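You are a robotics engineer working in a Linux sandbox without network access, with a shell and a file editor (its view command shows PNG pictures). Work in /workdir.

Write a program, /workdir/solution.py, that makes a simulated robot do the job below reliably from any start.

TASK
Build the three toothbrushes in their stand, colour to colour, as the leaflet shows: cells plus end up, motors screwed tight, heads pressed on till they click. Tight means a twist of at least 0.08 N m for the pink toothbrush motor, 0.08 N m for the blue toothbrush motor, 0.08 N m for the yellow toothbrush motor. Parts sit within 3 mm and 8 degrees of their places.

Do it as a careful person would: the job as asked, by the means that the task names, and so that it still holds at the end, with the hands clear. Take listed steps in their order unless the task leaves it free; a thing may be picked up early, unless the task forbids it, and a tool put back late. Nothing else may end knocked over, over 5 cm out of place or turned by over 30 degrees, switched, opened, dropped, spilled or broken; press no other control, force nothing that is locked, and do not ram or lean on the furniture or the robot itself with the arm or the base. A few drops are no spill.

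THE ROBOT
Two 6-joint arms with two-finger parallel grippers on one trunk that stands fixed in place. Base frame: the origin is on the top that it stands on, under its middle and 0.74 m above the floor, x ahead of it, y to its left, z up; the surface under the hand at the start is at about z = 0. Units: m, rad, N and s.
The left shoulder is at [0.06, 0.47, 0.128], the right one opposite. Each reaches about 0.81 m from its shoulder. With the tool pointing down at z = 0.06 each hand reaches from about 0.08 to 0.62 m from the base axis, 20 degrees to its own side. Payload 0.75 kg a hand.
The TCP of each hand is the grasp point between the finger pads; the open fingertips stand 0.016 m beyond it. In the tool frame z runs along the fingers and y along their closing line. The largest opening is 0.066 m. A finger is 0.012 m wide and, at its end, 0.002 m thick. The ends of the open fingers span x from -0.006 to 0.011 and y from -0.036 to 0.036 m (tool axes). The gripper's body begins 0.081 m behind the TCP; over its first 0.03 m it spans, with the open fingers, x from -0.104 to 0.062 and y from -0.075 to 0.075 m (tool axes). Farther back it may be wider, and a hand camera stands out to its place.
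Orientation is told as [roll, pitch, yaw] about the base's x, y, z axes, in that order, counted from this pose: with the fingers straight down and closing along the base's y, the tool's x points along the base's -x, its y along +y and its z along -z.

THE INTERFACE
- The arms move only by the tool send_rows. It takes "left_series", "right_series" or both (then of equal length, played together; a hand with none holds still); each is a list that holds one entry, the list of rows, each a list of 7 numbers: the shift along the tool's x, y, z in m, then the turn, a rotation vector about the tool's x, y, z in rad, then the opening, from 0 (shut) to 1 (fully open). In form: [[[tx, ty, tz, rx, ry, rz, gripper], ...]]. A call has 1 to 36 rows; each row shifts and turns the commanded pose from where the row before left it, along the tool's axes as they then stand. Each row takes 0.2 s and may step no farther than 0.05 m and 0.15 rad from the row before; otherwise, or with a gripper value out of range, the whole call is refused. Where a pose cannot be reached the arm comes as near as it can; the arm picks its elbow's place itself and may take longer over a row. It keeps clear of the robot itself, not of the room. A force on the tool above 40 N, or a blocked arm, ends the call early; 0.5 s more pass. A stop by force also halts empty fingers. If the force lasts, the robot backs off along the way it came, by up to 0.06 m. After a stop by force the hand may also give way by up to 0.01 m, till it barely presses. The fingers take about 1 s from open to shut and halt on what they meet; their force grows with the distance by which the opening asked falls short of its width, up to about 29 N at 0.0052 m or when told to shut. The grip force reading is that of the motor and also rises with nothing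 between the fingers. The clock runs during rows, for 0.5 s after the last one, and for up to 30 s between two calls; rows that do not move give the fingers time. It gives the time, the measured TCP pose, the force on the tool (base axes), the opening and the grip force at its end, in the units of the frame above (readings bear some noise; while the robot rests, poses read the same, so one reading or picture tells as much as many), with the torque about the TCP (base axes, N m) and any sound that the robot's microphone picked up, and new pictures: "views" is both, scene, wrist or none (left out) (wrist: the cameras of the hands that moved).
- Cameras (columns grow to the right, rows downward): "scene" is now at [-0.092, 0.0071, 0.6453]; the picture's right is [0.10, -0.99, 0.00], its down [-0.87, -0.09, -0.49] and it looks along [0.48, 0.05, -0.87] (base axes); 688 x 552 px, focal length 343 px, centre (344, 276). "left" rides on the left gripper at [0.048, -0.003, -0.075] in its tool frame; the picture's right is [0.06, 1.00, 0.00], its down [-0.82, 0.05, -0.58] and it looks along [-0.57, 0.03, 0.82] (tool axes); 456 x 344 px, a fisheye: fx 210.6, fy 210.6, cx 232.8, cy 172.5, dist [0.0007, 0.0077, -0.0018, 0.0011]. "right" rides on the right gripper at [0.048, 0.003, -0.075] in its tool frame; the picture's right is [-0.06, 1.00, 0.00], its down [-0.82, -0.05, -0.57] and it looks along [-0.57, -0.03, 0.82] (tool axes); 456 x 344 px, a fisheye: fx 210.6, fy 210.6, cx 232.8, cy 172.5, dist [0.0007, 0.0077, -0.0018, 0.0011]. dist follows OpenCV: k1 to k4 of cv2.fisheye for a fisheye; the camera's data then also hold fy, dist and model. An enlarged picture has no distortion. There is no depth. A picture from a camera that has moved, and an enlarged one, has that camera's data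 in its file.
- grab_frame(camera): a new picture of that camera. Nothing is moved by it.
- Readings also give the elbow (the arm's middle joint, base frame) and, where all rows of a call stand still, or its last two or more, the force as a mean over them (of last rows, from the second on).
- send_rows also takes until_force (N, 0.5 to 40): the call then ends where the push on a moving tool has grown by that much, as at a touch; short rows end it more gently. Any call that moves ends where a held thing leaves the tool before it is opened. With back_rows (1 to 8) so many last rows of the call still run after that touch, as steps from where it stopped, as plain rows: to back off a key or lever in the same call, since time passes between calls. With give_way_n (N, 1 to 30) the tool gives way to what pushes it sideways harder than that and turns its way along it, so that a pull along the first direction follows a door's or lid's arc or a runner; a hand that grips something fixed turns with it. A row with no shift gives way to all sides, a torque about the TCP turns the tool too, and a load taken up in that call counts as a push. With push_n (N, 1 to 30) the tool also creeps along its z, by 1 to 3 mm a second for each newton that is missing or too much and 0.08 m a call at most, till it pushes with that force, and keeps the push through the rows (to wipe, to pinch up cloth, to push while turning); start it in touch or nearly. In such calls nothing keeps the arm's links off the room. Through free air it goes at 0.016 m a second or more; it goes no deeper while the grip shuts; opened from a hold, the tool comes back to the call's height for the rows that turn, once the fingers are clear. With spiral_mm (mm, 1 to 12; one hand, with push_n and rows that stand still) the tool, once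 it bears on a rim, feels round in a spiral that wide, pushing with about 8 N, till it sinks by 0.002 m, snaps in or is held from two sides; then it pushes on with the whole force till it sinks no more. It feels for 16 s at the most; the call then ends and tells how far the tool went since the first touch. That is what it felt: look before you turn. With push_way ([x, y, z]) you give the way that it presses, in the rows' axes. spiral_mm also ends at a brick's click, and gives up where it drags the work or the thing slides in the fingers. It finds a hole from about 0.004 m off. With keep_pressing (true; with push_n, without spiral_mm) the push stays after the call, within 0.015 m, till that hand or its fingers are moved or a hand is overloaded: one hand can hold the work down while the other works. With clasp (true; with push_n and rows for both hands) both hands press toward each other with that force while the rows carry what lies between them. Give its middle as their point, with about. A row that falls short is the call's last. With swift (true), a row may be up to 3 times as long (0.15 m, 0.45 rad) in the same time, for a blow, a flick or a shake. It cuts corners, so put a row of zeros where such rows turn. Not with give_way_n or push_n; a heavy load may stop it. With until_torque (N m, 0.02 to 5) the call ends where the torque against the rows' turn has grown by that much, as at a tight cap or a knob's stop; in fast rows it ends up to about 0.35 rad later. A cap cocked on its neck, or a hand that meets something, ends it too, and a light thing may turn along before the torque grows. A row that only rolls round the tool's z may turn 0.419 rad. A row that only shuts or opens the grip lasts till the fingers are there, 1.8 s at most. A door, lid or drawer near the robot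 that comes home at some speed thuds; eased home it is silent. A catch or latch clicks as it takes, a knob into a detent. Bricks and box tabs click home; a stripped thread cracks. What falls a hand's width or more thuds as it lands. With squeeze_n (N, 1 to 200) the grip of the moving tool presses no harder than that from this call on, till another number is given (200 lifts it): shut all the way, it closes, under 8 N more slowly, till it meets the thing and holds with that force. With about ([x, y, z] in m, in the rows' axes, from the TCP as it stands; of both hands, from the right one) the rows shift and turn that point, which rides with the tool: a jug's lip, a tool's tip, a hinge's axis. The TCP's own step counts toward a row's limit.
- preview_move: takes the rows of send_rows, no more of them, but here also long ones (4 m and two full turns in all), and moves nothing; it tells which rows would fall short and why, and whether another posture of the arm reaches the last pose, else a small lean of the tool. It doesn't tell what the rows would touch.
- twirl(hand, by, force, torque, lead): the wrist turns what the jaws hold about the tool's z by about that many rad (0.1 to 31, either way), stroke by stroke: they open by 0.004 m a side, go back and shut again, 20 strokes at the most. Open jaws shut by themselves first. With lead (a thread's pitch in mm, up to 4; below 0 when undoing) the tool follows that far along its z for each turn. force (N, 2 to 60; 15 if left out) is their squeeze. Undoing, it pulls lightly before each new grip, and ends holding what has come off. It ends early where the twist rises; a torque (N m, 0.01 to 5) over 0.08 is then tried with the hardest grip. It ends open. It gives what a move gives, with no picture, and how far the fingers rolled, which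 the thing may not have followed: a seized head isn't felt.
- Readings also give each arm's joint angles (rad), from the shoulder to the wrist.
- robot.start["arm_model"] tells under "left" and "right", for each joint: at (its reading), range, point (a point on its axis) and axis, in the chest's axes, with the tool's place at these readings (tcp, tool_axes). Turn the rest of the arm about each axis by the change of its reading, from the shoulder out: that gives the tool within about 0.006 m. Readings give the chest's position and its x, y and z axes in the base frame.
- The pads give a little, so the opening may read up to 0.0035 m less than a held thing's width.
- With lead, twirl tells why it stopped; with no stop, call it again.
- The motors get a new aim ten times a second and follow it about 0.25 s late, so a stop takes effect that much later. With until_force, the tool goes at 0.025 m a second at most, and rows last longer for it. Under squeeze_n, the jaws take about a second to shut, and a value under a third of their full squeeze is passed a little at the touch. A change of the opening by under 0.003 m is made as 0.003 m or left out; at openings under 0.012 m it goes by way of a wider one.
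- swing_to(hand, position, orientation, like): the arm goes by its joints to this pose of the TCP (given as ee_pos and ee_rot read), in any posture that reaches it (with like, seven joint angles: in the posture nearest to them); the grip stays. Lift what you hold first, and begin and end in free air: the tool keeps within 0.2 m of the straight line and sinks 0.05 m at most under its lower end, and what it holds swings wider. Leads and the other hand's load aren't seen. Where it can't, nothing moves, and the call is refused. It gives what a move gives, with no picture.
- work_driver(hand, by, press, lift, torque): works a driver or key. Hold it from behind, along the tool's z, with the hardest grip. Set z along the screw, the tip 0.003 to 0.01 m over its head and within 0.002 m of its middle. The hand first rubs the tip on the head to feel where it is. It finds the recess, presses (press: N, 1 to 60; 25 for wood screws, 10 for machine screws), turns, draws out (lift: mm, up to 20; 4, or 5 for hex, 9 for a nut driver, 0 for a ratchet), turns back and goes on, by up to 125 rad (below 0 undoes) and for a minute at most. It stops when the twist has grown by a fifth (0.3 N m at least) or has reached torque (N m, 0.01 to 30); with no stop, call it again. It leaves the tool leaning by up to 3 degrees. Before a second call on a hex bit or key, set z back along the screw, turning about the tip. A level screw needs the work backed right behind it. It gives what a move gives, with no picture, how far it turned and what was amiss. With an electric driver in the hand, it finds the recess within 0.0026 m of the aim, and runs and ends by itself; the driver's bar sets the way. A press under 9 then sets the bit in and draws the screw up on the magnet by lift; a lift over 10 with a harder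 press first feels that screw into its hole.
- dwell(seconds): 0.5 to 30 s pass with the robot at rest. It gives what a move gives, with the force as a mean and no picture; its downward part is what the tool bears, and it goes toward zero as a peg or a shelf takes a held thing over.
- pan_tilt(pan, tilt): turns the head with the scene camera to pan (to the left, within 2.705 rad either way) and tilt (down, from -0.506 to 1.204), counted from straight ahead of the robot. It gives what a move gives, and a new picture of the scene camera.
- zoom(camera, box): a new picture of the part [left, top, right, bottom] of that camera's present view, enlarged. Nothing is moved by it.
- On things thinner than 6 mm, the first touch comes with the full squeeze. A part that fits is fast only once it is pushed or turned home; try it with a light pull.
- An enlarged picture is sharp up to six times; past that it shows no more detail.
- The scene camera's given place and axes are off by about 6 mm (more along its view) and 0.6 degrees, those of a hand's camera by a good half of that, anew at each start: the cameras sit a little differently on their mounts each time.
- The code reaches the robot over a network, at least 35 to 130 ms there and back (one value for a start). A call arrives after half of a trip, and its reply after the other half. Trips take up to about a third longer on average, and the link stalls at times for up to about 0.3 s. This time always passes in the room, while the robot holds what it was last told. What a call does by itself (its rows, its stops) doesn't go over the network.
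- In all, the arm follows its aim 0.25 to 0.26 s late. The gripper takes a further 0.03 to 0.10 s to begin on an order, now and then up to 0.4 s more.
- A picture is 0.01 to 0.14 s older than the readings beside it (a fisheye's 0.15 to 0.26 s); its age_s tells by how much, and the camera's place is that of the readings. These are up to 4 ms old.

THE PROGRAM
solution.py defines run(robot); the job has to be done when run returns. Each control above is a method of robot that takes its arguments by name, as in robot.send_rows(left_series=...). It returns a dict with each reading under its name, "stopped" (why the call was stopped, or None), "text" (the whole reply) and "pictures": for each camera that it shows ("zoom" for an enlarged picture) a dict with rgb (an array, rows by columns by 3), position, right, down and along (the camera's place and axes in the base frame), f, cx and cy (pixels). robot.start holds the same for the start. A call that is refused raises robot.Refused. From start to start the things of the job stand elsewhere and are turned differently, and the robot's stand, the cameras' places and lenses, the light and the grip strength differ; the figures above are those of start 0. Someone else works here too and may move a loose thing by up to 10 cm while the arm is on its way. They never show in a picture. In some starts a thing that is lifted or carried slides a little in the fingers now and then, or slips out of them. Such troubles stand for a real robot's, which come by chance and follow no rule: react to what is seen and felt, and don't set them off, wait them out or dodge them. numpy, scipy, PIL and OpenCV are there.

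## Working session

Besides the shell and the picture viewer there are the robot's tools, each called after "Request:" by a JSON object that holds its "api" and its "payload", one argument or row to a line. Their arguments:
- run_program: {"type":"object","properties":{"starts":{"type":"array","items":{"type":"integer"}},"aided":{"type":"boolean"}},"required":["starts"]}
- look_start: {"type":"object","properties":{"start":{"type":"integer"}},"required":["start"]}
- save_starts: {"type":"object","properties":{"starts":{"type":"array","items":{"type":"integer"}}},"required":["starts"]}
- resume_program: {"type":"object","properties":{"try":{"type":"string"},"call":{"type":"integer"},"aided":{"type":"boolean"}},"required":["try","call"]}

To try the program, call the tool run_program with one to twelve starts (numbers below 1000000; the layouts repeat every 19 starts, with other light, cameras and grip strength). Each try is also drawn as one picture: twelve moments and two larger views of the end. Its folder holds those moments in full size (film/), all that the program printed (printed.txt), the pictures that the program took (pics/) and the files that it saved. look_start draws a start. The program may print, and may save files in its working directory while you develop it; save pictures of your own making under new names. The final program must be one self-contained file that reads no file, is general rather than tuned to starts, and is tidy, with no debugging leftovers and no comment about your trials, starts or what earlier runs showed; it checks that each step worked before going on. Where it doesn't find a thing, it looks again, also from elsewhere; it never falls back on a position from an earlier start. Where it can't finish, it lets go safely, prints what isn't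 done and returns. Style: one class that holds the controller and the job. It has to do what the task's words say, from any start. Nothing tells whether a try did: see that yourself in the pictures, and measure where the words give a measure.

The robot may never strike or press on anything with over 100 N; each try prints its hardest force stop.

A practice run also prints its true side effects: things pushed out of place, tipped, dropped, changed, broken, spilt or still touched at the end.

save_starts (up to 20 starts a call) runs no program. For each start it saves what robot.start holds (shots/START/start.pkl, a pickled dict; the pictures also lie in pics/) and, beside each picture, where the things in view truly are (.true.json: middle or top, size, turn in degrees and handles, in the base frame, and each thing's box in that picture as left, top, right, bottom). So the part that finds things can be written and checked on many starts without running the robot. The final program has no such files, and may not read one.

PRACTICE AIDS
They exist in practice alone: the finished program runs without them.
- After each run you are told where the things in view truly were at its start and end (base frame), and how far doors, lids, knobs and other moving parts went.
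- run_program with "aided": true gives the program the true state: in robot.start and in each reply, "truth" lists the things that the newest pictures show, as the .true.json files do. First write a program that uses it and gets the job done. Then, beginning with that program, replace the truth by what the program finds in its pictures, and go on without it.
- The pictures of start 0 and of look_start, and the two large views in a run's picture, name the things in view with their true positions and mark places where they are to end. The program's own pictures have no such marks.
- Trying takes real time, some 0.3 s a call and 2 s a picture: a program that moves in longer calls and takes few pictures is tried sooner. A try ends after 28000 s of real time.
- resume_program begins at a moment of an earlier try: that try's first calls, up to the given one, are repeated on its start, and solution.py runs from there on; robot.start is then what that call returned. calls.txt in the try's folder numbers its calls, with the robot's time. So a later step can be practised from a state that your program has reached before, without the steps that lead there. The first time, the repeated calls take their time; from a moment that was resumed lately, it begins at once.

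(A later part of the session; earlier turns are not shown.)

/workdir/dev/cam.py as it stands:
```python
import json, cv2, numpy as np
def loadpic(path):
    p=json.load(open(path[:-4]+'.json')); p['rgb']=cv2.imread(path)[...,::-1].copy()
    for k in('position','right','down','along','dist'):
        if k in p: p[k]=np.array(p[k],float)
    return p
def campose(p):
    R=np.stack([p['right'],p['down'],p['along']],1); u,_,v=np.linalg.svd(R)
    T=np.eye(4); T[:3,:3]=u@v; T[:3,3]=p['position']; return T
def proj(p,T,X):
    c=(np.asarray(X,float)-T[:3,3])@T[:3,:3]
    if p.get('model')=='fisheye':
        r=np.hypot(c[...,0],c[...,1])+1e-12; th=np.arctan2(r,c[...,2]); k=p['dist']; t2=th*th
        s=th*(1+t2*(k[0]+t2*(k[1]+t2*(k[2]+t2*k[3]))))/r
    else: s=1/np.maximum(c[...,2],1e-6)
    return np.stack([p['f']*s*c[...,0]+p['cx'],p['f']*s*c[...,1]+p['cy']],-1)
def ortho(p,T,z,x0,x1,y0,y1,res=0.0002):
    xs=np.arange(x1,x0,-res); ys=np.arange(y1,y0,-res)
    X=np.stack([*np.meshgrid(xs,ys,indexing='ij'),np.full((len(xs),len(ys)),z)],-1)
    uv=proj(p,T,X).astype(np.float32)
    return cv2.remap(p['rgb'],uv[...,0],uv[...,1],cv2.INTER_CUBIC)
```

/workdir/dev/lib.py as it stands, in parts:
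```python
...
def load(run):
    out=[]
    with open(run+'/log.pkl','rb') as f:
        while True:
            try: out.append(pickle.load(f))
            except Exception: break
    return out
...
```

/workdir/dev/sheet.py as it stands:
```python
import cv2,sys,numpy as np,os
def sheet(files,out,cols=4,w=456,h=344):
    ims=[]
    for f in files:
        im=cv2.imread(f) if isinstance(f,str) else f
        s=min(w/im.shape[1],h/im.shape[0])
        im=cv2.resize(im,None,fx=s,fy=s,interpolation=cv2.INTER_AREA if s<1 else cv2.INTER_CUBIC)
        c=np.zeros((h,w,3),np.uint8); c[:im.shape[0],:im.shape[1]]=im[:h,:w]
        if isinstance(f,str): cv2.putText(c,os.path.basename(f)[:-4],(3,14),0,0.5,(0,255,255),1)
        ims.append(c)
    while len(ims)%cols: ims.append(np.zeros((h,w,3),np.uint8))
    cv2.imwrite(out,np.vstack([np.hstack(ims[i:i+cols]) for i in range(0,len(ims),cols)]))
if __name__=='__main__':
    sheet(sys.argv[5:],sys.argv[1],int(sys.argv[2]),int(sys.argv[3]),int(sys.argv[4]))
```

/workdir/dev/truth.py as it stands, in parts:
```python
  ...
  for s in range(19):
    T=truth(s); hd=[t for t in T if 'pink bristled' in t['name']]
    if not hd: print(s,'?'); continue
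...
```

View /workdir/v/a.png

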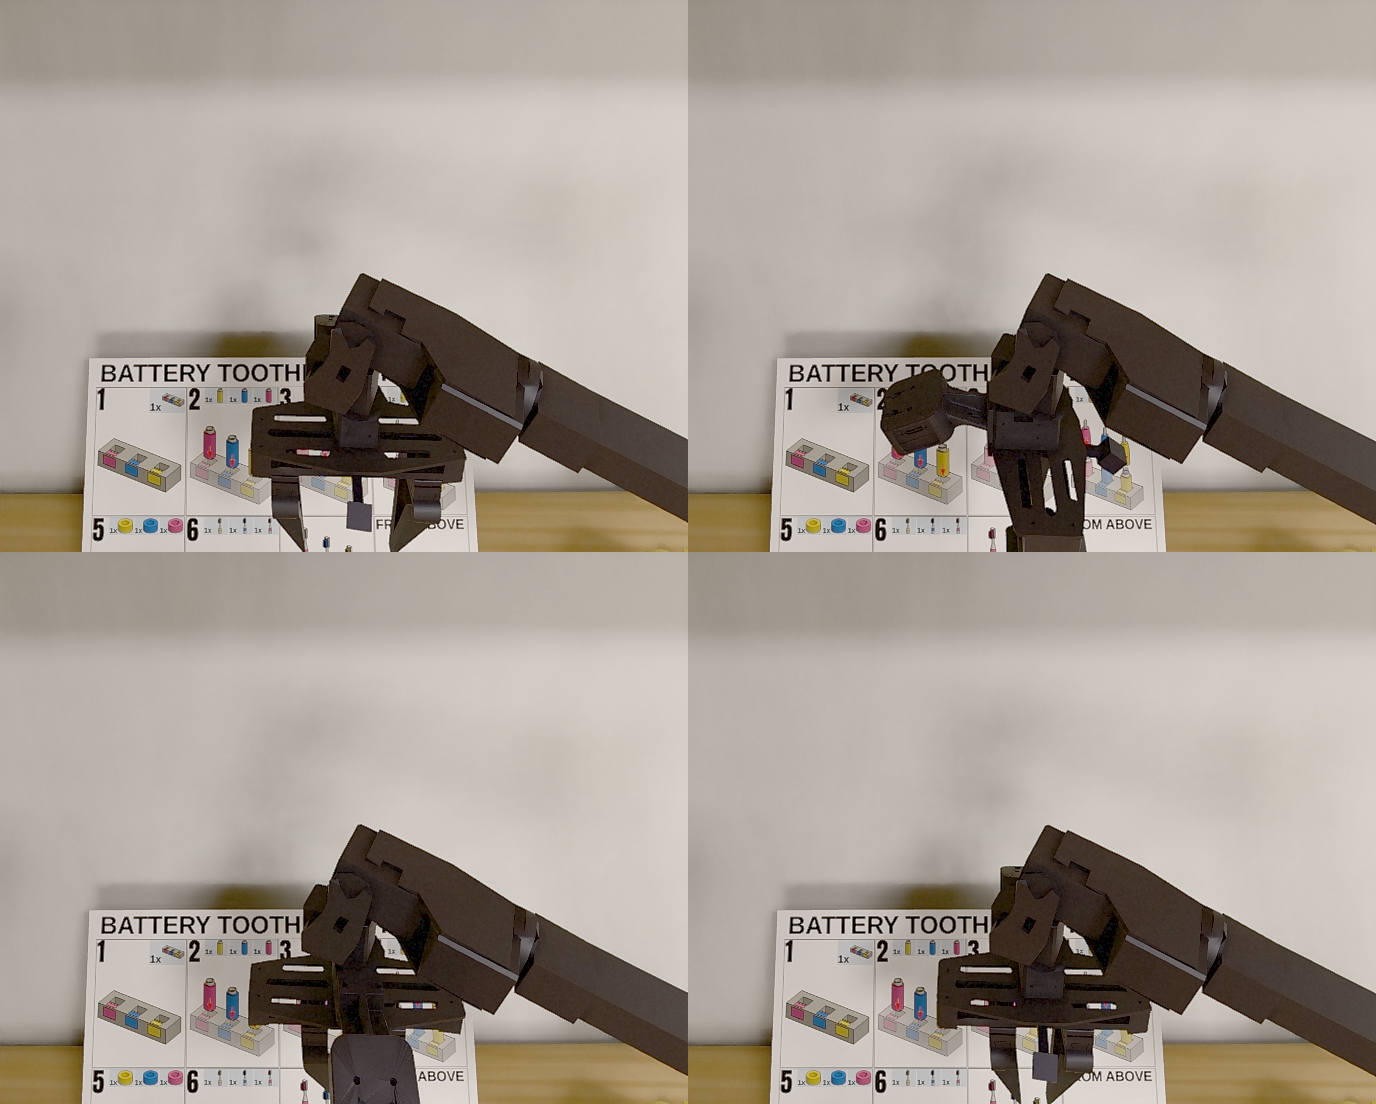

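View /workdir/v/b.png

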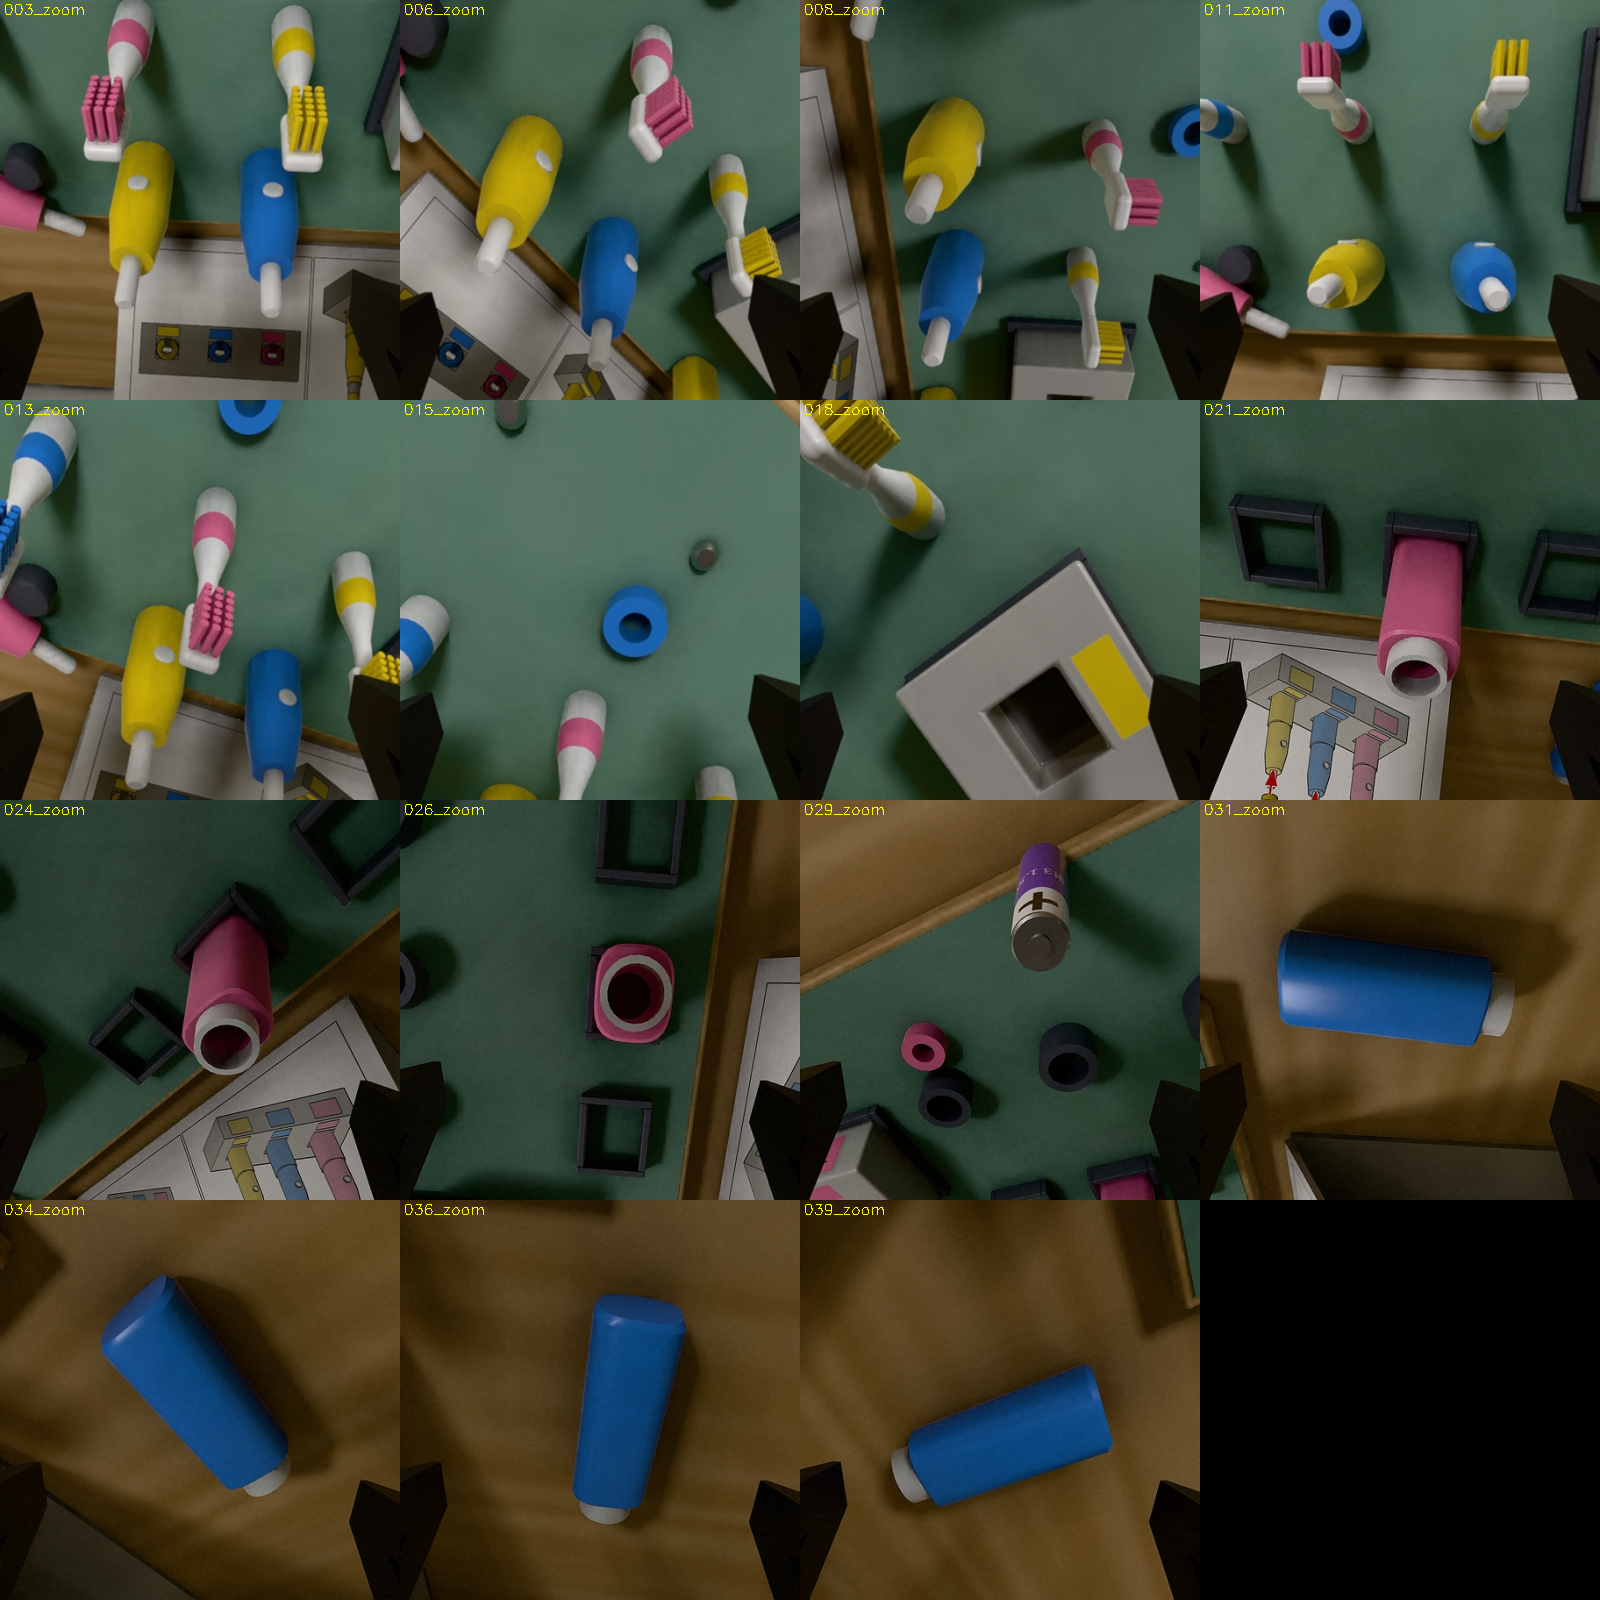

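```bash
mkdir -p /workdir/src; cd /workdir; cat > src/a_geometry.py <<'E'
"""Builds three battery toothbrushes in their stand with a two-armed robot.

The world frame is that of the work board: its origin lies on the table under the middle of the stand, y runs along
the stand towards the pink pocket and x points away from the labels. A part's own frame has its origin in the middle
of its foot and z along its axis. Poses are 4 x 4 matrices, units are m, rad and N.
"""
from types import SimpleNamespace as Record

import cv2
import numpy as np
from scipy.spatial import ConvexHull
from scipy.spatial.transform import Rotation

X, Y, Z = np.eye(3)
PINK, BLUE, YELLOW, PURPLE, WHITE, BLACK, GREEN, WOOD = range(8)
ANY = -1


# ---------------------------------------------------------------------------------------------------------------------
# Poses

def frame(position=(0, 0, 0), axes=np.eye(3)):
    pose = np.eye(4)
    pose[:3, 3], pose[:3, :3] = position, axes
    return pose


def rotation(vector):
    return cv2.Rodrigues(np.asarray(vector, float))[0]


def inverse(pose):
    return frame(-pose[:3, :3].T @ pose[:3, 3], pose[:3, :3].T)


def apply(pose, points):
    return np.asarray(points, float) @ pose[:3, :3].T + pose[:3, 3]


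def norm(vectors):
    return np.sqrt(np.sum(np.square(vectors), axis=-1))


def unit(vectors):
    return np.asarray(vectors, float) / np.maximum(norm(vectors), 1e-12)[..., None]


def cross(a, b):
    return a[..., [1, 2, 0]] * b[..., [2, 0, 1]] - a[..., [2, 0, 1]] * b[..., [1, 2, 0]]


def angle_between(a, b):
    return np.arccos(np.clip(unit(a) @ unit(b), -1, 1))


def turn_onto(a, b):
    """The least rotation that takes direction a to direction b."""
    return rotation(unit(cross(a, b)) * angle_between(a, b))


def shifted(pose, shift):
    return frame(pose[:3, 3] + shift, pose[:3, :3])


def nudged(pose, step):
    """The pose shifted by step[:3] and turned about its own origin by step[3:], both in the outer axes."""
    return frame(pose[:3, 3] + step[:3], rotation(step[3:]) @ pose[:3, :3])


def offset(pose, reference):
    """The step that nudges the reference to the pose."""
    turn = Rotation.from_matrix(pose[:3, :3] @ reference[:3, :3].T).as_rotvec()
    return np.concatenate([pose[:3, 3] - reference[:3, 3], turn])


def ramp(value, zero, one):
    return np.clip((value - zero) / (one - zero), 0, 1)


# ---------------------------------------------------------------------------------------------------------------------
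# Shapes: convex solids and flat marks, each with its colour and the colour expected beyond its outline

def solid(points, colour, beyond=ANY):
    points = np.asarray(points, float)
    hull = ConvexHull(points)
    planes, face = np.unique(hull.equations.round(6), axis=0, return_inverse=True)
    face = face.ravel()
    edges = np.array([(*np.delete(hull.simplices[i], k), face[i], face[j]) for i, row in enumerate(hull.neighbors)
                      for k, j in enumerate(row) if i < j and face[i] != face[j]])
    centre = (points.max(0) + points.min(0)) / 2
    return Record(points=points[hull.vertices], planes=planes, ends=points[edges[:, :2]], faces=edges[:, 2:],
                  centre=centre, radius=norm(points - centre).max(), colour=colour, beyond=beyond)


def mark(corners, facing, colour, beyond=ANY, hole=False):
    corners = np.asarray(corners, float)
    return Record(points=corners, planes=None, ends=np.stack([corners, np.roll(corners, -1, 0)], 1), facing=facing,
                  centre=corners.mean(0), colour=colour, beyond=beyond, hole=hole)


def circle(radius, height, at=(0, 0), sides=24):
    angles = np.arange(sides) * 2 * np.pi / sides
    return np.column_stack([at[0] + radius * np.cos(angles), at[1] + radius * np.sin(angles), np.full(sides, height)])


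def rounded_square(half_x, half_y, height, power):
    points = circle(1, height, sides=32)
    points[:, :2] = np.sign(points[:, :2]) * np.abs(points[:, :2]) ** (2 / power) * [half_x, half_y]
    return points


def rectangle(xs, ys, height):
    return np.array([(xs[0], ys[0], height), (xs[1], ys[0], height), (xs[1], ys[1], height), (xs[0], ys[1], height)])


def lathe(profile, colour, beyond=ANY, at=(0, 0)):
    return solid(np.vstack([circle(radius, height, at) for radius, height in profile]), colour, beyond)


def block(xs, ys, zs, colour, beyond=ANY, bevel=0.0):
    corners = np.vstack([rectangle(xs, ys, z) for z in zs])
    inward = np.sign(corners.mean(0) - corners) * bevel
    return solid(np.vstack([corners + inward * (1 - axis) for axis in (X, Y, Z)]), colour, beyond)


def silhouette(shape, eye):
    """The edges that make up the shape's outline as seen from the eye."""
    if shape.planes is None:
        return shape.ends if unit(eye - shape.centre) @ shape.facing > 0.2 else shape.ends[:0]
    front = shape.planes[:, :3] @ eye + shape.planes[:, 3] > 0
    return shape.ends[front[shape.faces[:, 0]] != front[shape.faces[:, 1]]]


def hidden_by(shapes, eye, points, slack=0.0005):
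    """Which of the points lie behind or within one of the solids."""
    rays = points - eye
    length = norm(rays)
    hidden = np.zeros(len(points), bool)
    for shape in shapes:
        if shape.planes is None:
            continue
        towards = shape.centre - eye
        near = towards @ towards - (rays @ towards / length) ** 2 < shape.radius ** 2
        if near.any():
            start = shape.planes[:, :3] @ eye + shape.planes[:, 3] + slack / 2
            slope = rays[near] @ shape.planes[:, :3].T + 1e-12
            crossing = -start / slope
            enter = np.where(slope < 0, crossing, 0).max(1)
            leave = np.where(slope > 0, crossing, np.inf).min(1)
            hidden[near] |= (enter < leave) & (enter < 1 - slack / length[near])
    return hidden


E
cat > src/c_vision.py <<'E'
# ---------------------------------------------------------------------------------------------------------------------
# Pictures

def colour_shares(rgb):
    """How well each pixel matches each of the eight colours, from 0 to 1."""
    hue, saturation, value = cv2.split(cv2.cvtColor(rgb, cv2.COLOR_RGB2HSV))
    hue = np.where(hue < 12, hue + 360, hue)
    lit = ramp(value, 0.10, 0.18)

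    def band(a, b, c, d):
        return np.minimum(ramp(hue, a, b), ramp(hue, d, c))
    return np.dstack([
        band(298, 315, 352, 365) * ramp(saturation, 0.15, 0.28) * lit,
        band(188, 198, 224, 236) * ramp(saturation, 0.25, 0.42) * lit,
        band(41, 47, 66, 80) * ramp(saturation, 0.42, 0.62) * lit,
        band(232, 244, 285, 300) * ramp(saturation, 0.22, 0.38) * lit,
        ramp(saturation, 0.27, 0.15) * ramp(value, 0.26, 0.38),
        ramp(value, 0.33, 0.22) * ramp(saturation * value, 0.11, 0.06),
        band(85, 110, 178, 192) * ramp(saturation, 0.10, 0.20) * ramp(value, 0.06, 0.12),
        band(12, 22, 42, 48) * ramp(saturation, 0.18, 0.30) * lit]).astype(np.float32)


def white_gains(rgb):
    """Channel gains that take the colour cast out of a camera's pictures."""
    _, saturation, value = cv2.split(cv2.cvtColor(rgb, cv2.COLOR_RGB2HSV))
    pale = rgb[(saturation < 55) & (value > 130) & (value < 245)]
    white = np.median(pale, axis=0) if len(pale) > 200 else np.ones(3)
    return white.mean() / white


def told_pose(picture):
    """The camera's pose in the base frame as the robot tells it."""
    u, _, v = np.linalg.svd(np.column_stack([picture['right'], picture['down'], picture['along']]))
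    return frame(picture['position'], u @ v)


def make_view(picture, gains, pose):
    """A picture made ready for measuring; covers lists the (shapes, pose) of what may hide things in it."""
    rgb = cv2.GaussianBlur(picture['rgb'].astype(np.float32) * np.float32(gains / 255), (0, 0), 0.6)
    return Record(rgb=rgb, pose=pose, f=picture['f'], centre=np.array([picture['cx'], picture['cy']]) - 0.45,
                  dist=picture['dist'] if picture.get('model') == 'fisheye' else None,
                  size=np.array(rgb.shape[1::-1]), covers=[])


def project(view, points):
    local = (points - view.pose[:3, 3]) @ view.pose[:3, :3]
    if view.dist is None:
        scale = 1 / np.maximum(local[..., 2], 1e-4)
    else:
        radius = norm(local[..., :2]) + 1e-12
        angle = np.minimum(np.arctan2(radius, local[..., 2]), 1.45)
        scale = angle * np.polyval([*view.dist[::-1], 1], angle ** 2) / radius
    return view.f * scale[..., None] * local[..., :2] + view.centre


def in_picture(view, pixels, margin=3):
    inside = np.all((pixels > margin) & (pixels < view.size - 1 - margin), axis=-1)
    return inside if view.dist is None else inside & (norm(pixels - view.centre) < 1.08 * view.f)


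def covered(view, points, covers):
    hidden = np.zeros(len(points), bool)
    for shapes, pose in covers:
        back = inverse(pose)
        hidden |= hidden_by(shapes, apply(back, view.pose[:3, 3]), apply(back, points))
    return hidden


def outline(view, shapes, pose, covers, spacing):
    """The visible points of the shapes' outlines; rows of point, outward direction, colour, colour beyond, shape."""
    eye = apply(inverse(pose), view.pose[:3, 3])
    rows = [np.zeros((0, 9))]
    for number, shape in enumerate(shapes):
        ends = silhouette(shape, eye)
        if not len(ends):
            continue
        along = ends[:, 1] - ends[:, 0]
        spans = norm(cross(unit(ends[:, 0] - eye), unit(ends[:, 1] - eye))) * view.f / spacing + 1e-9
        total = np.cumsum(spans)
        at = np.arange(0.5, total[-1], max(1, total[-1] / 160))
        edge = np.searchsorted(total, at)
        points = ends[edge, 1] - along[edge] * ((total[edge] - at) / spans[edge])[:, None]
        outward = unit(cross(points - eye, along[edge]))
        outward *= np.sign(np.sum(outward * (points - shape.centre), axis=1))[:, None]
        if shape.planes is None and shape.hole:
            outward = -outward
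        rows.append(np.hstack([points, outward, np.tile([shape.colour, shape.beyond, number], (len(points), 1))]))
    rows = np.vstack(rows)
    rows = rows[in_picture(view, project(view, apply(pose, rows[:, :3])))]
    return rows[~covered(view, apply(pose, rows[:, :3]), [(shapes, pose), *view.covers, *covers])]


def find_edges(view, rows, pose, reach):
    """Searches up to reach pixels across each outline point; gives the edge pixels, normals and qualities."""
    points, outward = apply(pose, rows[:, :3]), rows[:, 3:6] @ pose[:3, :3].T
    at = project(view, points)
    tangent = unit(project(view, points + 1e-5 * cross(unit(points - view.pose[:3, 3]), outward)) - at)
    normal = tangent[:, ::-1] * [1, -1]
    normal *= np.sign(np.sum(normal * (project(view, points + 1e-5 * outward) - at), axis=1))[:, None]
    pad, count = 3, 2 * reach + 1
    steps = np.arange(-reach - pad, reach + pad + 1)
    grid = at[:, None] + steps[:, None] * normal[:, None]
    rgb = sum(cv2.remap(view.rgb, (grid + k * tangent[:, None]).astype(np.float32), None, cv2.INTER_LINEAR,
                        borderMode=cv2.BORDER_REPLICATE) for k in (-1, 0, 1)) / 3
    shares = colour_shares(rgb)
    index, colour, beyond = np.arange(len(rows)), rows[:, 6].astype(int), rows[:, 7].astype(int)
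    own = shares[index, :, colour]
    other = np.where((beyond == ANY)[:, None], 1 - own, shares[index, :, beyond])
    slope = norm(rgb[:, 2:] - rgb[:, :-2])
    before, peak, after = (slope[:, pad + k:pad + k + count] for k in (-2, -1, 0))
    quality = (np.maximum(own[:, :count], own[:, 1:count + 1])
               * np.maximum(other[:, 2 * pad:], other[:, 2 * pad - 1:-1])
               * ramp(peak, 0.02, 0.12) * (peak >= before) * (peak >= after) * in_picture(view, grid[:, pad:-pad], 2))
    best = np.argmax(quality * (0.3 + peak) * np.exp(-0.5 * (steps[pad:-pad] / reach) ** 2), axis=1)
    a, b, c = before[index, best], peak[index, best], after[index, best]
    shift = best - reach + np.clip(0.5 * (a - c) / np.minimum(a - 2 * b + c, -1e-6), -0.5, 0.5)
    return at + shift[:, None] * normal, normal, quality[index, best]


def fit(views, shapes, start, spread, reaches=(12, 6, 3, 2), covers=(), spacing=5):
    """Moves the shapes from the start pose till their outlines lie on the edges in the views.

    spread is the covariance of the start pose. The result holds the pose, the information that the edges give on it,
    the number of outline points that met an edge (hits) and their share of all that should be visible.
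    """
    pose, weight = start, np.linalg.inv(spread)
    for reach in reaches:
        expected, seen = 0, []
        for view in views:
            rows = outline(view, shapes, pose, covers, spacing)
            expected += len(rows)
            if len(rows):
                pixels, normals, quality = find_edges(view, rows, pose, reach)
                good = quality > 0.2
                seen.append((view, rows[good], pixels[good], normals[good], quality[good]))
        for scale in (0.6 * reach, 0.3 * reach, max(0.15 * reach, 0.5)):
            information, gradient, hits = np.zeros((6, 6)), np.zeros(6), 0
            for view, rows, pixels, normals, quality in seen:
                points = apply(pose, rows[:, :3])
                moved = np.sum((project(view, points + 1e-5 * np.eye(4, 3)[:, None]) - pixels) * normals, axis=-1)
                errors, slopes = moved[3], (moved[:3] - moved[3]).T / 1e-5
                slopes = np.hstack([slopes, cross(points - pose[:3, 3], slopes)])
                weighted = slopes.T * quality / (1 + (errors / scale) ** 2) ** 2 / max(scale, 1) ** 2
                information += weighted @ slopes
                gradient += weighted @ errors
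                hits += np.sum(np.abs(errors) < 1.2)
            pose = nudged(pose, -np.linalg.solve(information + weight, gradient + weight @ offset(pose, start)))
    return Record(pose=pose, information=information, hits=hits, share=hits / max(expected, 1), seen=seen)


E
cat > dev/core.py <<'E'
"""dev access to the pieces in src/"""
import glob,sys,os
sys.path.insert(0,'/workdir/dev')
_src=''.join(open(f).read() for f in sorted(glob.glob('/workdir/src/[a-z]_*.py')))
exec(compile(_src,'/workdir/main.py','exec'))
np.set_printoptions(precision=2,suppress=True,linewidth=200)
def drawfit(view,shapes,pose,scale=2,im=None,covers=(),colour=(0,255,0),spacing=2):
    if im is None: im=cv2.resize((np.clip(view.rgb,0,1)**0.8*255).astype(np.uint8)[...,::-1],None,fx=scale,fy=scale,interpolation=cv2.INTER_CUBIC).copy()
    rows=outline(view,shapes,pose,covers,spacing)
    for p in (project(view,apply(pose,rows[:,:3]))+0.5)*scale: 
        x,y=int(p[0]),int(p[1])
        if 0<=x<im.shape[1] and 0<=y<im.shape[0]: im[y,x]=colour; im[y,max(x-1,0)]=colour
    return im
def pics(run):
    from lib import load
    L=load(run); fs=sorted(glob.glob(run+'/pics/*.png')); nums=sorted({f.split('/')[-1][:3] for f in fs if '_' in f})
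    E=[e for e in L if e[3]['pictures']]
    return L,[(e,{c:f'{run}/pics/{n}_{c}.png' for c in e[3]['pictures']}) for e,n in zip(E,nums)]
E
cat > src/b_things.py <<'E'
# ---------------------------------------------------------------------------------------------------------------------
# The things of the job

COLOUR_NAMES = {PINK: 'pink', BLUE: 'blue', YELLOW: 'yellow'}
POCKET_Y = {PINK: 0.062, BLUE: 0.0, YELLOW: -0.062}
BOARD_HALF, BOARD_TOP, STAND_TOP = np.array([0.095, 0.280]), 0.014, 0.050
HOLDER_Y = (0.135, 0.191, 0.247)


def board_shapes():
    shapes = [block((-0.030, 0.030), (-0.094, 0.094), (BOARD_TOP, STAND_TOP), WHITE, GREEN, 0.0006),
              mark(rectangle((-0.0923, 0.0923), (-0.2771, 0.2771), 0.0145), Z, GREEN, WOOD)]
    for y in HOLDER_Y:
        shapes += [block((0.0445, 0.0755), (y - 0.0172, y + 0.0172), (BOARD_TOP, 0.022), BLACK, GREEN),
                   lathe([(0.0115, BOARD_TOP), (0.0115, 0.030)], BLACK, GREEN, (-0.030, y)),
                   lathe([(0.0095, BOARD_TOP), (0.0095, 0.023)], BLACK, GREEN, (0.060, -y))]
    for colour, y in POCKET_Y.items():
        front = rectangle((0.0233, 0.0467), (y - 0.0173, y + 0.0173), -0.030)[:, ::-1]
        shapes += [mark(rectangle((-0.0263, -0.0153), (y - 0.013, y + 0.013), STAND_TOP), Z, colour, WHITE),
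                   mark(front, -X, colour, WHITE)]
    return shapes


BOARD = board_shapes()


E
cat > dev/s1.py <<'E'
from core import *
from cam import loadpic
from sheet import sheet
import pickle
V={}
for run in ('runs/008_start15','runs/008_start0'):
    L,P=pics(run)
    hd=[t for t in L[0][3]['truth'] if 'pink bristled' in t['name']][0]['centre']
    B=frame((hd[0]+0.002,hd[1]+0.191,0))
    for i,(e,f) in enumerate(P):
        if 'zoom' not in f: continue
        h=e[2]['camera']; g=white_gains(loadpic(P[0][1][h])['rgb'])
        if run.endswith('t0') and e[0]>=14: continue
        p=loadpic(P[i-1][1][h]); z=loadpic(f['zoom'])
        v=make_view(p,g,inverse(B)@told_pose(p)); vz=make_view(z,g,v.pose)
        r=fit([v],BOARD,np.eye(4),np.diag([0.02]*3+[0.1]*3)**2,(24,16,10,6,3,2))
        r=fit([v,vz],BOARD,r.pose,np.diag([0.02]*3+[0.1]*3)**2,(3,2))
        v.pose=vz.pose=inverse(r.pose)@v.pose
        print(run,f['zoom'][-12:],r.hits,round(r.share,2),np.sqrt(np.diag(np.linalg.inv(r.information+1e-3*np.eye(6))))*1000)
        V[run[-2:],int(f['zoom'][-12:-9])]=vz
pickle.dump(V,open('v/zooms.pkl','wb'))
def side(v,at,z0,z1,w=0.02,res=0.0001,normal=None):
    d=v.pose[:3,3]-[*at,0]; d[2]=0; s=unit(cross(Z,d if normal is None else normal))
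    a,b=np.meshgrid(np.arange(-w,w,res),np.arange(z1,z0,-res))
    uv=project(v,np.array([*at,0])+a[...,None]*s+b[...,None]*Z).astype(np.float32)
    im=(np.clip(cv2.remap(v.rgb,uv,None,cv2.INTER_CUBIC),0,1)**0.8*255).astype(np.uint8)[...,::-1].copy()
    for k in range(0,int((z1-z0)*1000),5):
        y=int((z1-z0-k/1000)/res)-1; cv2.line(im,(0,y),(12,y),(0,255,255)); cv2.putText(im,str(k),(14,y),0,0.4,(0,255,255))
        for x in range(0,im.shape[1],50): cv2.circle(im,(x,y),1,(0,0,255),-1)
    return im
ims=[side(V['15',3],(0,-0.135),0.014,0.1),side(V['15',8],(0,-0.135),0.014,0.1),side(V['15',6],(0.06,-0.191),0.014,0.1),side(V['15',21],(0.06,0.191),0.014,0.1)]
cv2.imwrite('v/a.png',np.hstack(ims))
E
cd /workdir; PYTHONPATH=dev python3 dev/s1.py
```

```text
Traceback (most recent call last):
  File "/workdir/dev/s1.py", line 1, in <module>
    from core import *
  File "/workdir/dev/core.py", line 5, in <module>
    exec(compile(_src,'/workdir/main.py','exec'))
    ~~~~^^^^^^^^^^^^^^^^^^^^^^^^^^^^^^^^^^^^^^^^^
  File "/workdir/main.py", line 9, in <module>
    rows=outline(view,shapes,pose,covers,spacing)
    ^^^^^^
ModuleNotFoundError: No module named 'cv2'
```

View /workdir/v/a.png

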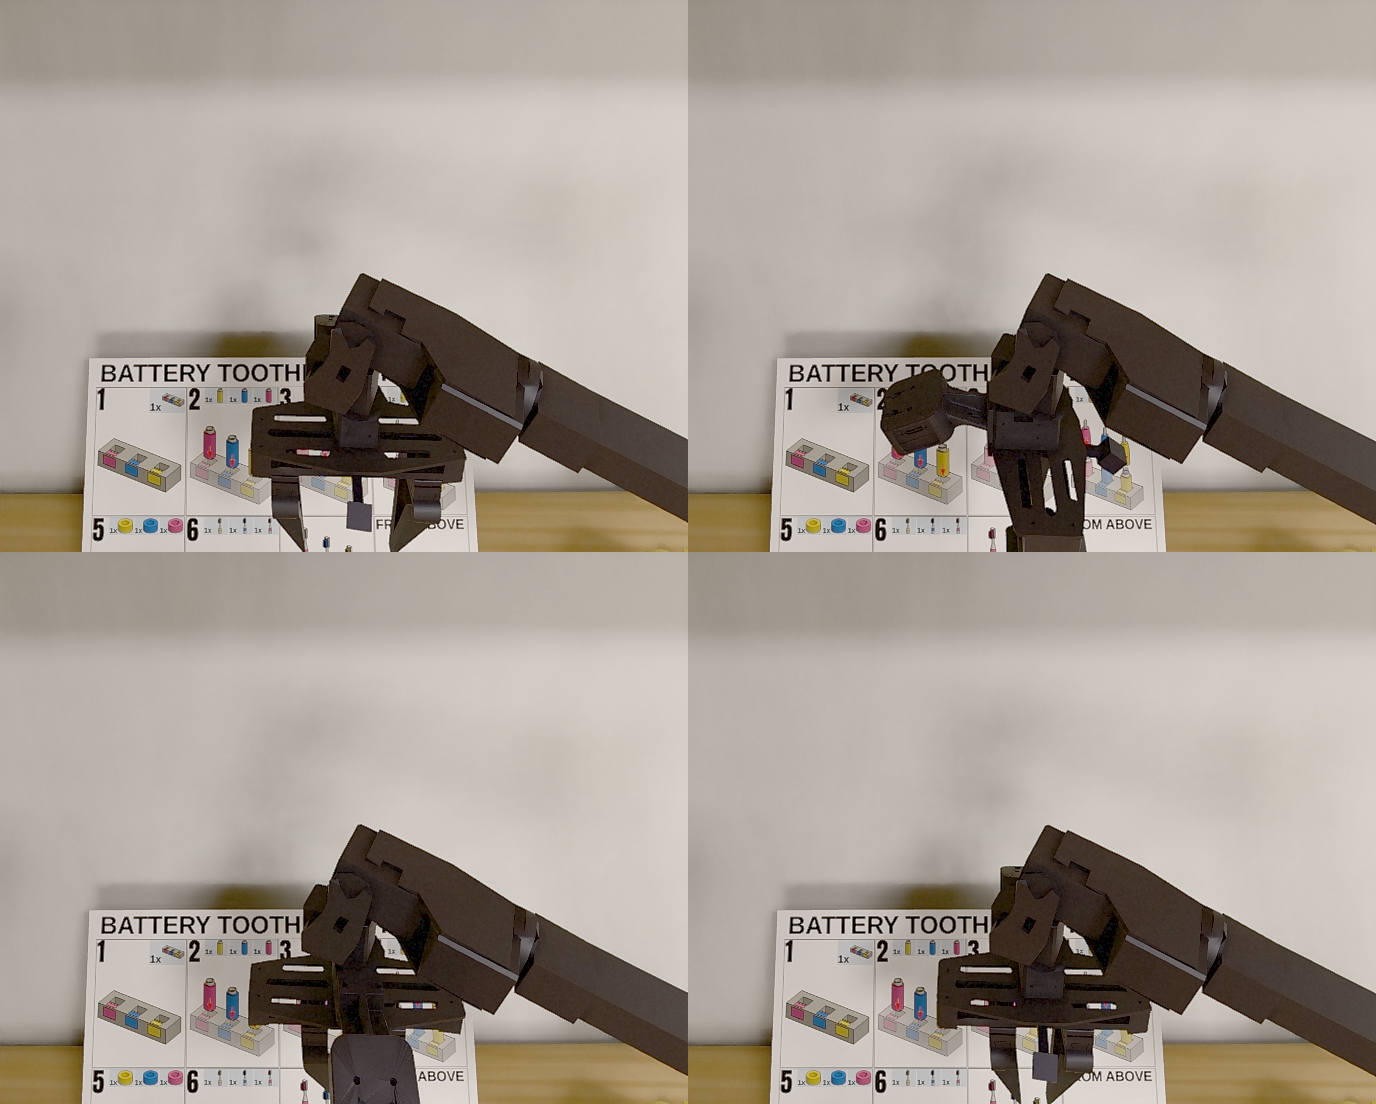

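```bash
cd /workdir; sed -i "s#^exec(compile(_src,'/workdir/main.py'#open('/workdir/v/built.py','w').write(_src)\nexec(compile(_src,'/workdir/v/built.py'#" dev/core.py; python3 dev/s1.py
```

```text
runs/008_start15 003_zoom.png 152 0.43 [0.3188 0.1778 0.4162 2.2095 3.1846 1.6819]
runs/008_start15 006_zoom.png 92 0.23 [0.26   0.2831 0.5521 4.5279 5.0674 2.0551]
runs/008_start15 008_zoom.png 137 0.36 [0.2951 0.3895 0.4329 2.9823 5.2507 1.7634]
runs/008_start15 011_zoom.png 131 0.37 [0.2663 0.3416 0.4229 3.9099 5.4705 1.3237]
runs/008_start15 013_zoom.png 107 0.26 [0.2617 0.2824 0.3955 3.3565 3.8462 2.3156]
runs/008_start15 015_zoom.png 57 0.18 [ 0.3882  0.7938  0.6996  8.9376 12.0087  2.3862]
runs/008_start15 018_zoom.png 134 0.28 [0.1593 0.1591 0.274  2.1468 3.2686 1.7084]
runs/008_start15 021_zoom.png 252 0.63 [0.5497 0.1254 0.9607 4.7313 4.7871 2.853 ]
runs/008_start15 024_zoom.png 185 0.36 [0.2528 0.2648 0.5611 4.9689 4.3214 1.6247]
runs/008_start15 026_zoom.png 254 0.42 [0.2063 0.1063 0.3484 1.9924 3.7035 1.2101]
runs/008_start15 029_zoom.png 231 0.39 [0.2636 0.1253 0.4326 2.6761 2.5108 1.5669]
runs/008_start15 031_zoom.png 74 0.3 [1.1031 0.8655 1.318  5.9751 5.8839 4.0593]
runs/008_start15 034_zoom.png 50 0.31 [ 1.6117  1.7964  4.569  25.1342 26.2749  7.5914]
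runs/008_start15 036_zoom.png 17 0.74 [  20.8366   11.2438  248.9702 1305.6306  309.5686  102.4466]
runs/008_start15 039_zoom.png 33 0.73 [ 4.6797  1.732  15.1765 52.9934 58.8559 22.7578]
runs/008_start0 003_zoom.png 203 0.58 [0.3636 0.1382 0.4652 2.3209 2.7462 2.0183]
runs/008_start0 006_zoom.png 177 0.44 [0.2941 0.193  0.572  4.2065 3.2016 2.3355]
runs/008_start0 008_zoom.png 197 0.47 [0.1972 0.2889 0.335  2.6726 3.5847 1.421 ]
runs/008_start0 011_zoom.png 182 0.45 [0.1793 0.1653 0.4228 2.6188 4.4221 1.1597]
runs/008_start0 013_zoom.png 155 0.41 [0.2927 0.1387 0.3992 2.8166 3.4346 2.616 ]
runs/008_start0 015_zoom.png 86 0.29 [0.3985 0.3356 0.4351 4.0598 6.0715 2.5071]
```

View /workdir/v/a.png

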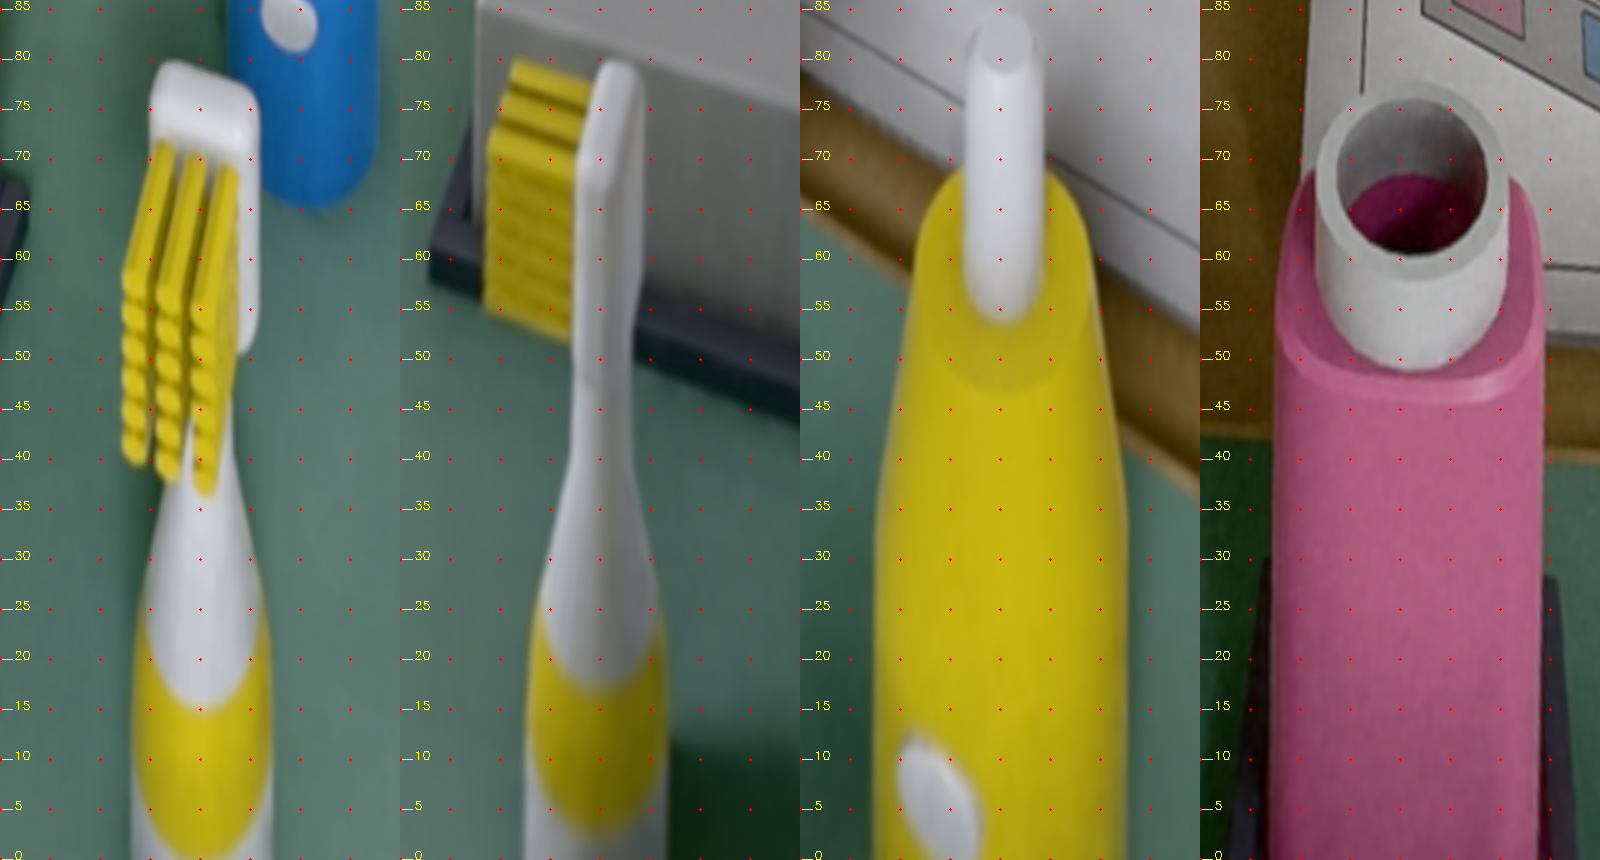

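```bash
cd /workdir; cat > dev/s2.py <<'E'
from core import *
import pickle
from sheet import sheet
from scipy.optimize import least_squares
V=pickle.load(open('v/zooms.pkl','rb'))
mm=lambda pr:[(r/1000,z/1000) for r,z in pr]
def handle(g,c):
    a,b,pw,cb,ct,h,rn,rb,top=g
    rs=lambda d,z:rounded_square((a-d)/1000,(b-d)/1000,z/1000,pw)
    return [solid(np.vstack([rs(cb,0),rs(0,cb*1.3),rs(0,h-ct),rs(ct,h)]),c),lathe(mm([(rn,h-1),(rn,top)]),WHITE),mark(circle(rb/1000,top/1000),Z,WHITE,hole=True)]
def motor(g,c):
    r0,r,z1,r2,z2,rs,top,ch=g
    return [lathe(mm([(r0,0),(r,2),(r,z1),(r2,z2)]),c),lathe(mm([(rs,z2-1),(rs,top-ch),(rs-ch,top)]),WHITE)]
def head(g,c):
    r,b0,b1,r1,z2,r2,p0,w,t0,t1,top,bx,bw,bz0,bz1=g
    k=lambda *a:tuple(np.array(a)/1000)
    return [lathe(mm([(r,0),(r,b0)]),WHITE),lathe(mm([(r,b0),(r1,b1)]),c),lathe(mm([(r1,b1),(r2,z2)]),WHITE),lathe(mm([(r2,z2),(r2-0.3,p0+1)]),WHITE),
      block(k(t0,t1),k(-w,w),k(p0,top),WHITE,bevel=0.001),block(k(bx,t0),k(-bw,bw),k(bz0,bz1),c)]
def ring(g,c):
    r,h,ri=g
    return [lathe(mm([(r,0),(r,h)]),c)]
def cell(g,c):
    r,z1,top=g
    return [lathe(mm([(r,0),(r,z1)]),PURPLE),lathe(mm([(r,z1),(r,top)]),WHITE)]
def resid(view,shapes,pose,rows,px):
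    out=np.zeros(len(rows))
    for k,s in enumerate(shapes):
        m=rows[:,8]==k
        if not m.any(): continue
        P=project(view,apply(pose,s.points)); H=ConvexHull(P).equations
        out[m]=(px[m]@H[:,:2].T+H[:,2]).max(1)
    return out
def go(fn,g,sd,inst,name):
    g=np.array(g,float); g0=g.copy(); sd=np.array(sd,float); poses=[i[1] for i in inst]
    for reach in (8,5,3,3):
        F=[fit([V[k] for k in ks],fn(g,c),T,np.diag(s)**2,(reach,reach),spacing=3) for (c,_,ks,s),T in zip(inst,poses)]
        def res(x):
            o=[(g+x[:len(g)]-g0)/sd]
            for i,((c,T0,ks,s),f) in enumerate(zip(inst,F)):
                T=nudged(f.pose,x[len(g)+6*i:][:6]/1000); sh=fn(g+x[:len(g)],c)
                o.append(offset(T,T0)/s*3)
                o+=[resid(v,sh,T,rows,px) for v,rows,px,n,q in f.seen]
            return np.concatenate(o)
        r=least_squares(res,np.zeros(len(g)+6*len(inst))+1e-3,loss='cauchy',f_scale=1,diff_step=None,max_nfev=8,jac=lambda x:np.column_stack([(res(x+0.01*d)-r0)/0.01 for r0 in [res(x)] for d in np.eye(len(x))]))
        g=g+r.x[:len(g)]; poses=[nudged(f.pose,r.x[len(g)+6*i:][:6]/1000) for i,f in enumerate(F)]
    print(name,g,'rms',1.48*np.median(abs(r.fun)),[round(f.share,2) for f in F]); 
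    for (c,T0,ks,s),T in zip(inst,poses): print('   ',offset(T,T0)*1000)
    ims=[]
    for (c,_,ks,s),T in zip(inst,poses):
        for k in ks[:3]:
            im=drawfit(V[k],fn(g,c),T,2); p=(project(V[k],apply(T,fn(g,c)[0].centre*1.2+[0,0,0.02*(name=='head')]))*2).astype(int).clip(250,912-250)
            ims.append(im[p[1]-250:p[1]+250,p[0]-250:p[0]+250])
    return ims[:3]
S=np.array([0.0005,0.0005,0.0001,0.003,0.003,0.03]); K=lambda r,*a:[(r,i) for i in a]
ims=go(handle,[11.5,13,4,1,1,62,9.5,7.5,70],[.5,.5,2,1,1,2,1,1,.3],[(PINK,frame((0.06,0.191,0.014)),K('15',21,24,26),S),
  (BLUE,frame((0.158,0.294,0.0115),rotation(Z*np.radians(87+90))@rotation(Y*np.pi/2))@frame((0,0,-0.035)),K('15',31),np.array([0.005,.005,.003,.05,.05,.1]))][:1],'handle')
ims+=go(motor,[12,12.5,30,9,60,4,82,0.6],[1,.3,5,1,3,1,.3,.5],[(YELLOW,frame((0.06,-0.191,0.014)),K('15',6,3,8,11,13),S),(BLUE,frame((0.06,-0.135,0.014)),K('15',3,6,8,11,13),S)],'motor')
ims+=go(head,[7,12,24,6.5,40,3.2,50,5.5,-2.5,2.5,75,-11,4.5,53,72],[.3,3,3,1,4,1,3,1,1,1,.3,1,1,3,3],[(c,frame((0,-y,0.014)),K(r,6,3,8,11,13),S) for c,y in((YELLOW,0.135),(PINK,0.191)) for r in('15','t0')],'head')
ims+=go(ring,[9,8,4.5],[1,1,1],[(BLUE,frame((-0.036,-0.196,0.014)),K('15',15,11),S*[3,3,1,1,1,1])],'ring')
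ims+=go(cell,[7,33,49],[1,3,2],[(0,frame((-0.094,0.206,0.014)),K('15',29),S*[3,3,1,1,1,1])],'cell')
sheet(ims,'v/a.png',4,400,400)
E
time python3 dev/s2.py
```

```text
handle [11.09 13.1   3.16  1.64  1.63 61.35  9.5   7.47 69.84] rms 0.72615519925851 [np.float64(0.6)]
    [ 0.01 -0.46 -0.   -4.13 -6.36 31.03]
motor [12.64 12.72 31.2   8.86 59.56  4.03 81.34  1.46] rms 0.5021637731918644 [np.float64(0.78), np.float64(0.81)]
    [-0.49 -0.22  0.03  2.5  13.95 -7.91]
    [-0.44 -0.24  0.06  1.81 13.08 -9.72]
head [  7.07  13.47  25.61   5.72  39.9    3.09  50.1    5.32  -2.18   2.74  74.52 -11.24   4.19  53.51  71.94] rms 0.7701759878455476 [np.float64(0.57), np.float64(0.54), np.float64(0.62), np.float64(0.53)]
    [-0.41 -0.24  0.81 -2.47 16.32 -3.15]
    [-0.1  -0.38  0.62 -5.07 14.78  0.43]
    [-0.42 -0.2   0.78  0.25 15.68 -1.21]
    [ 0.08 -0.53  0.59 -0.53 13.42  5.08]
ring [8.73 9.29 4.5 ] rms 0.6105486220143348 [np.float64(0.71)]
    [-0.01  0.45  0.17  0.23  0.14  0.03]
cell [ 7.16 33.74 48.37] rms 0.12738124971356568 [np.float64(0.46)]
    [ 0.38 -0.31  0.   -1.82  5.71 -5.23]
real	0m35.958s
user	0m41.677s
sys	0m0.308s
```

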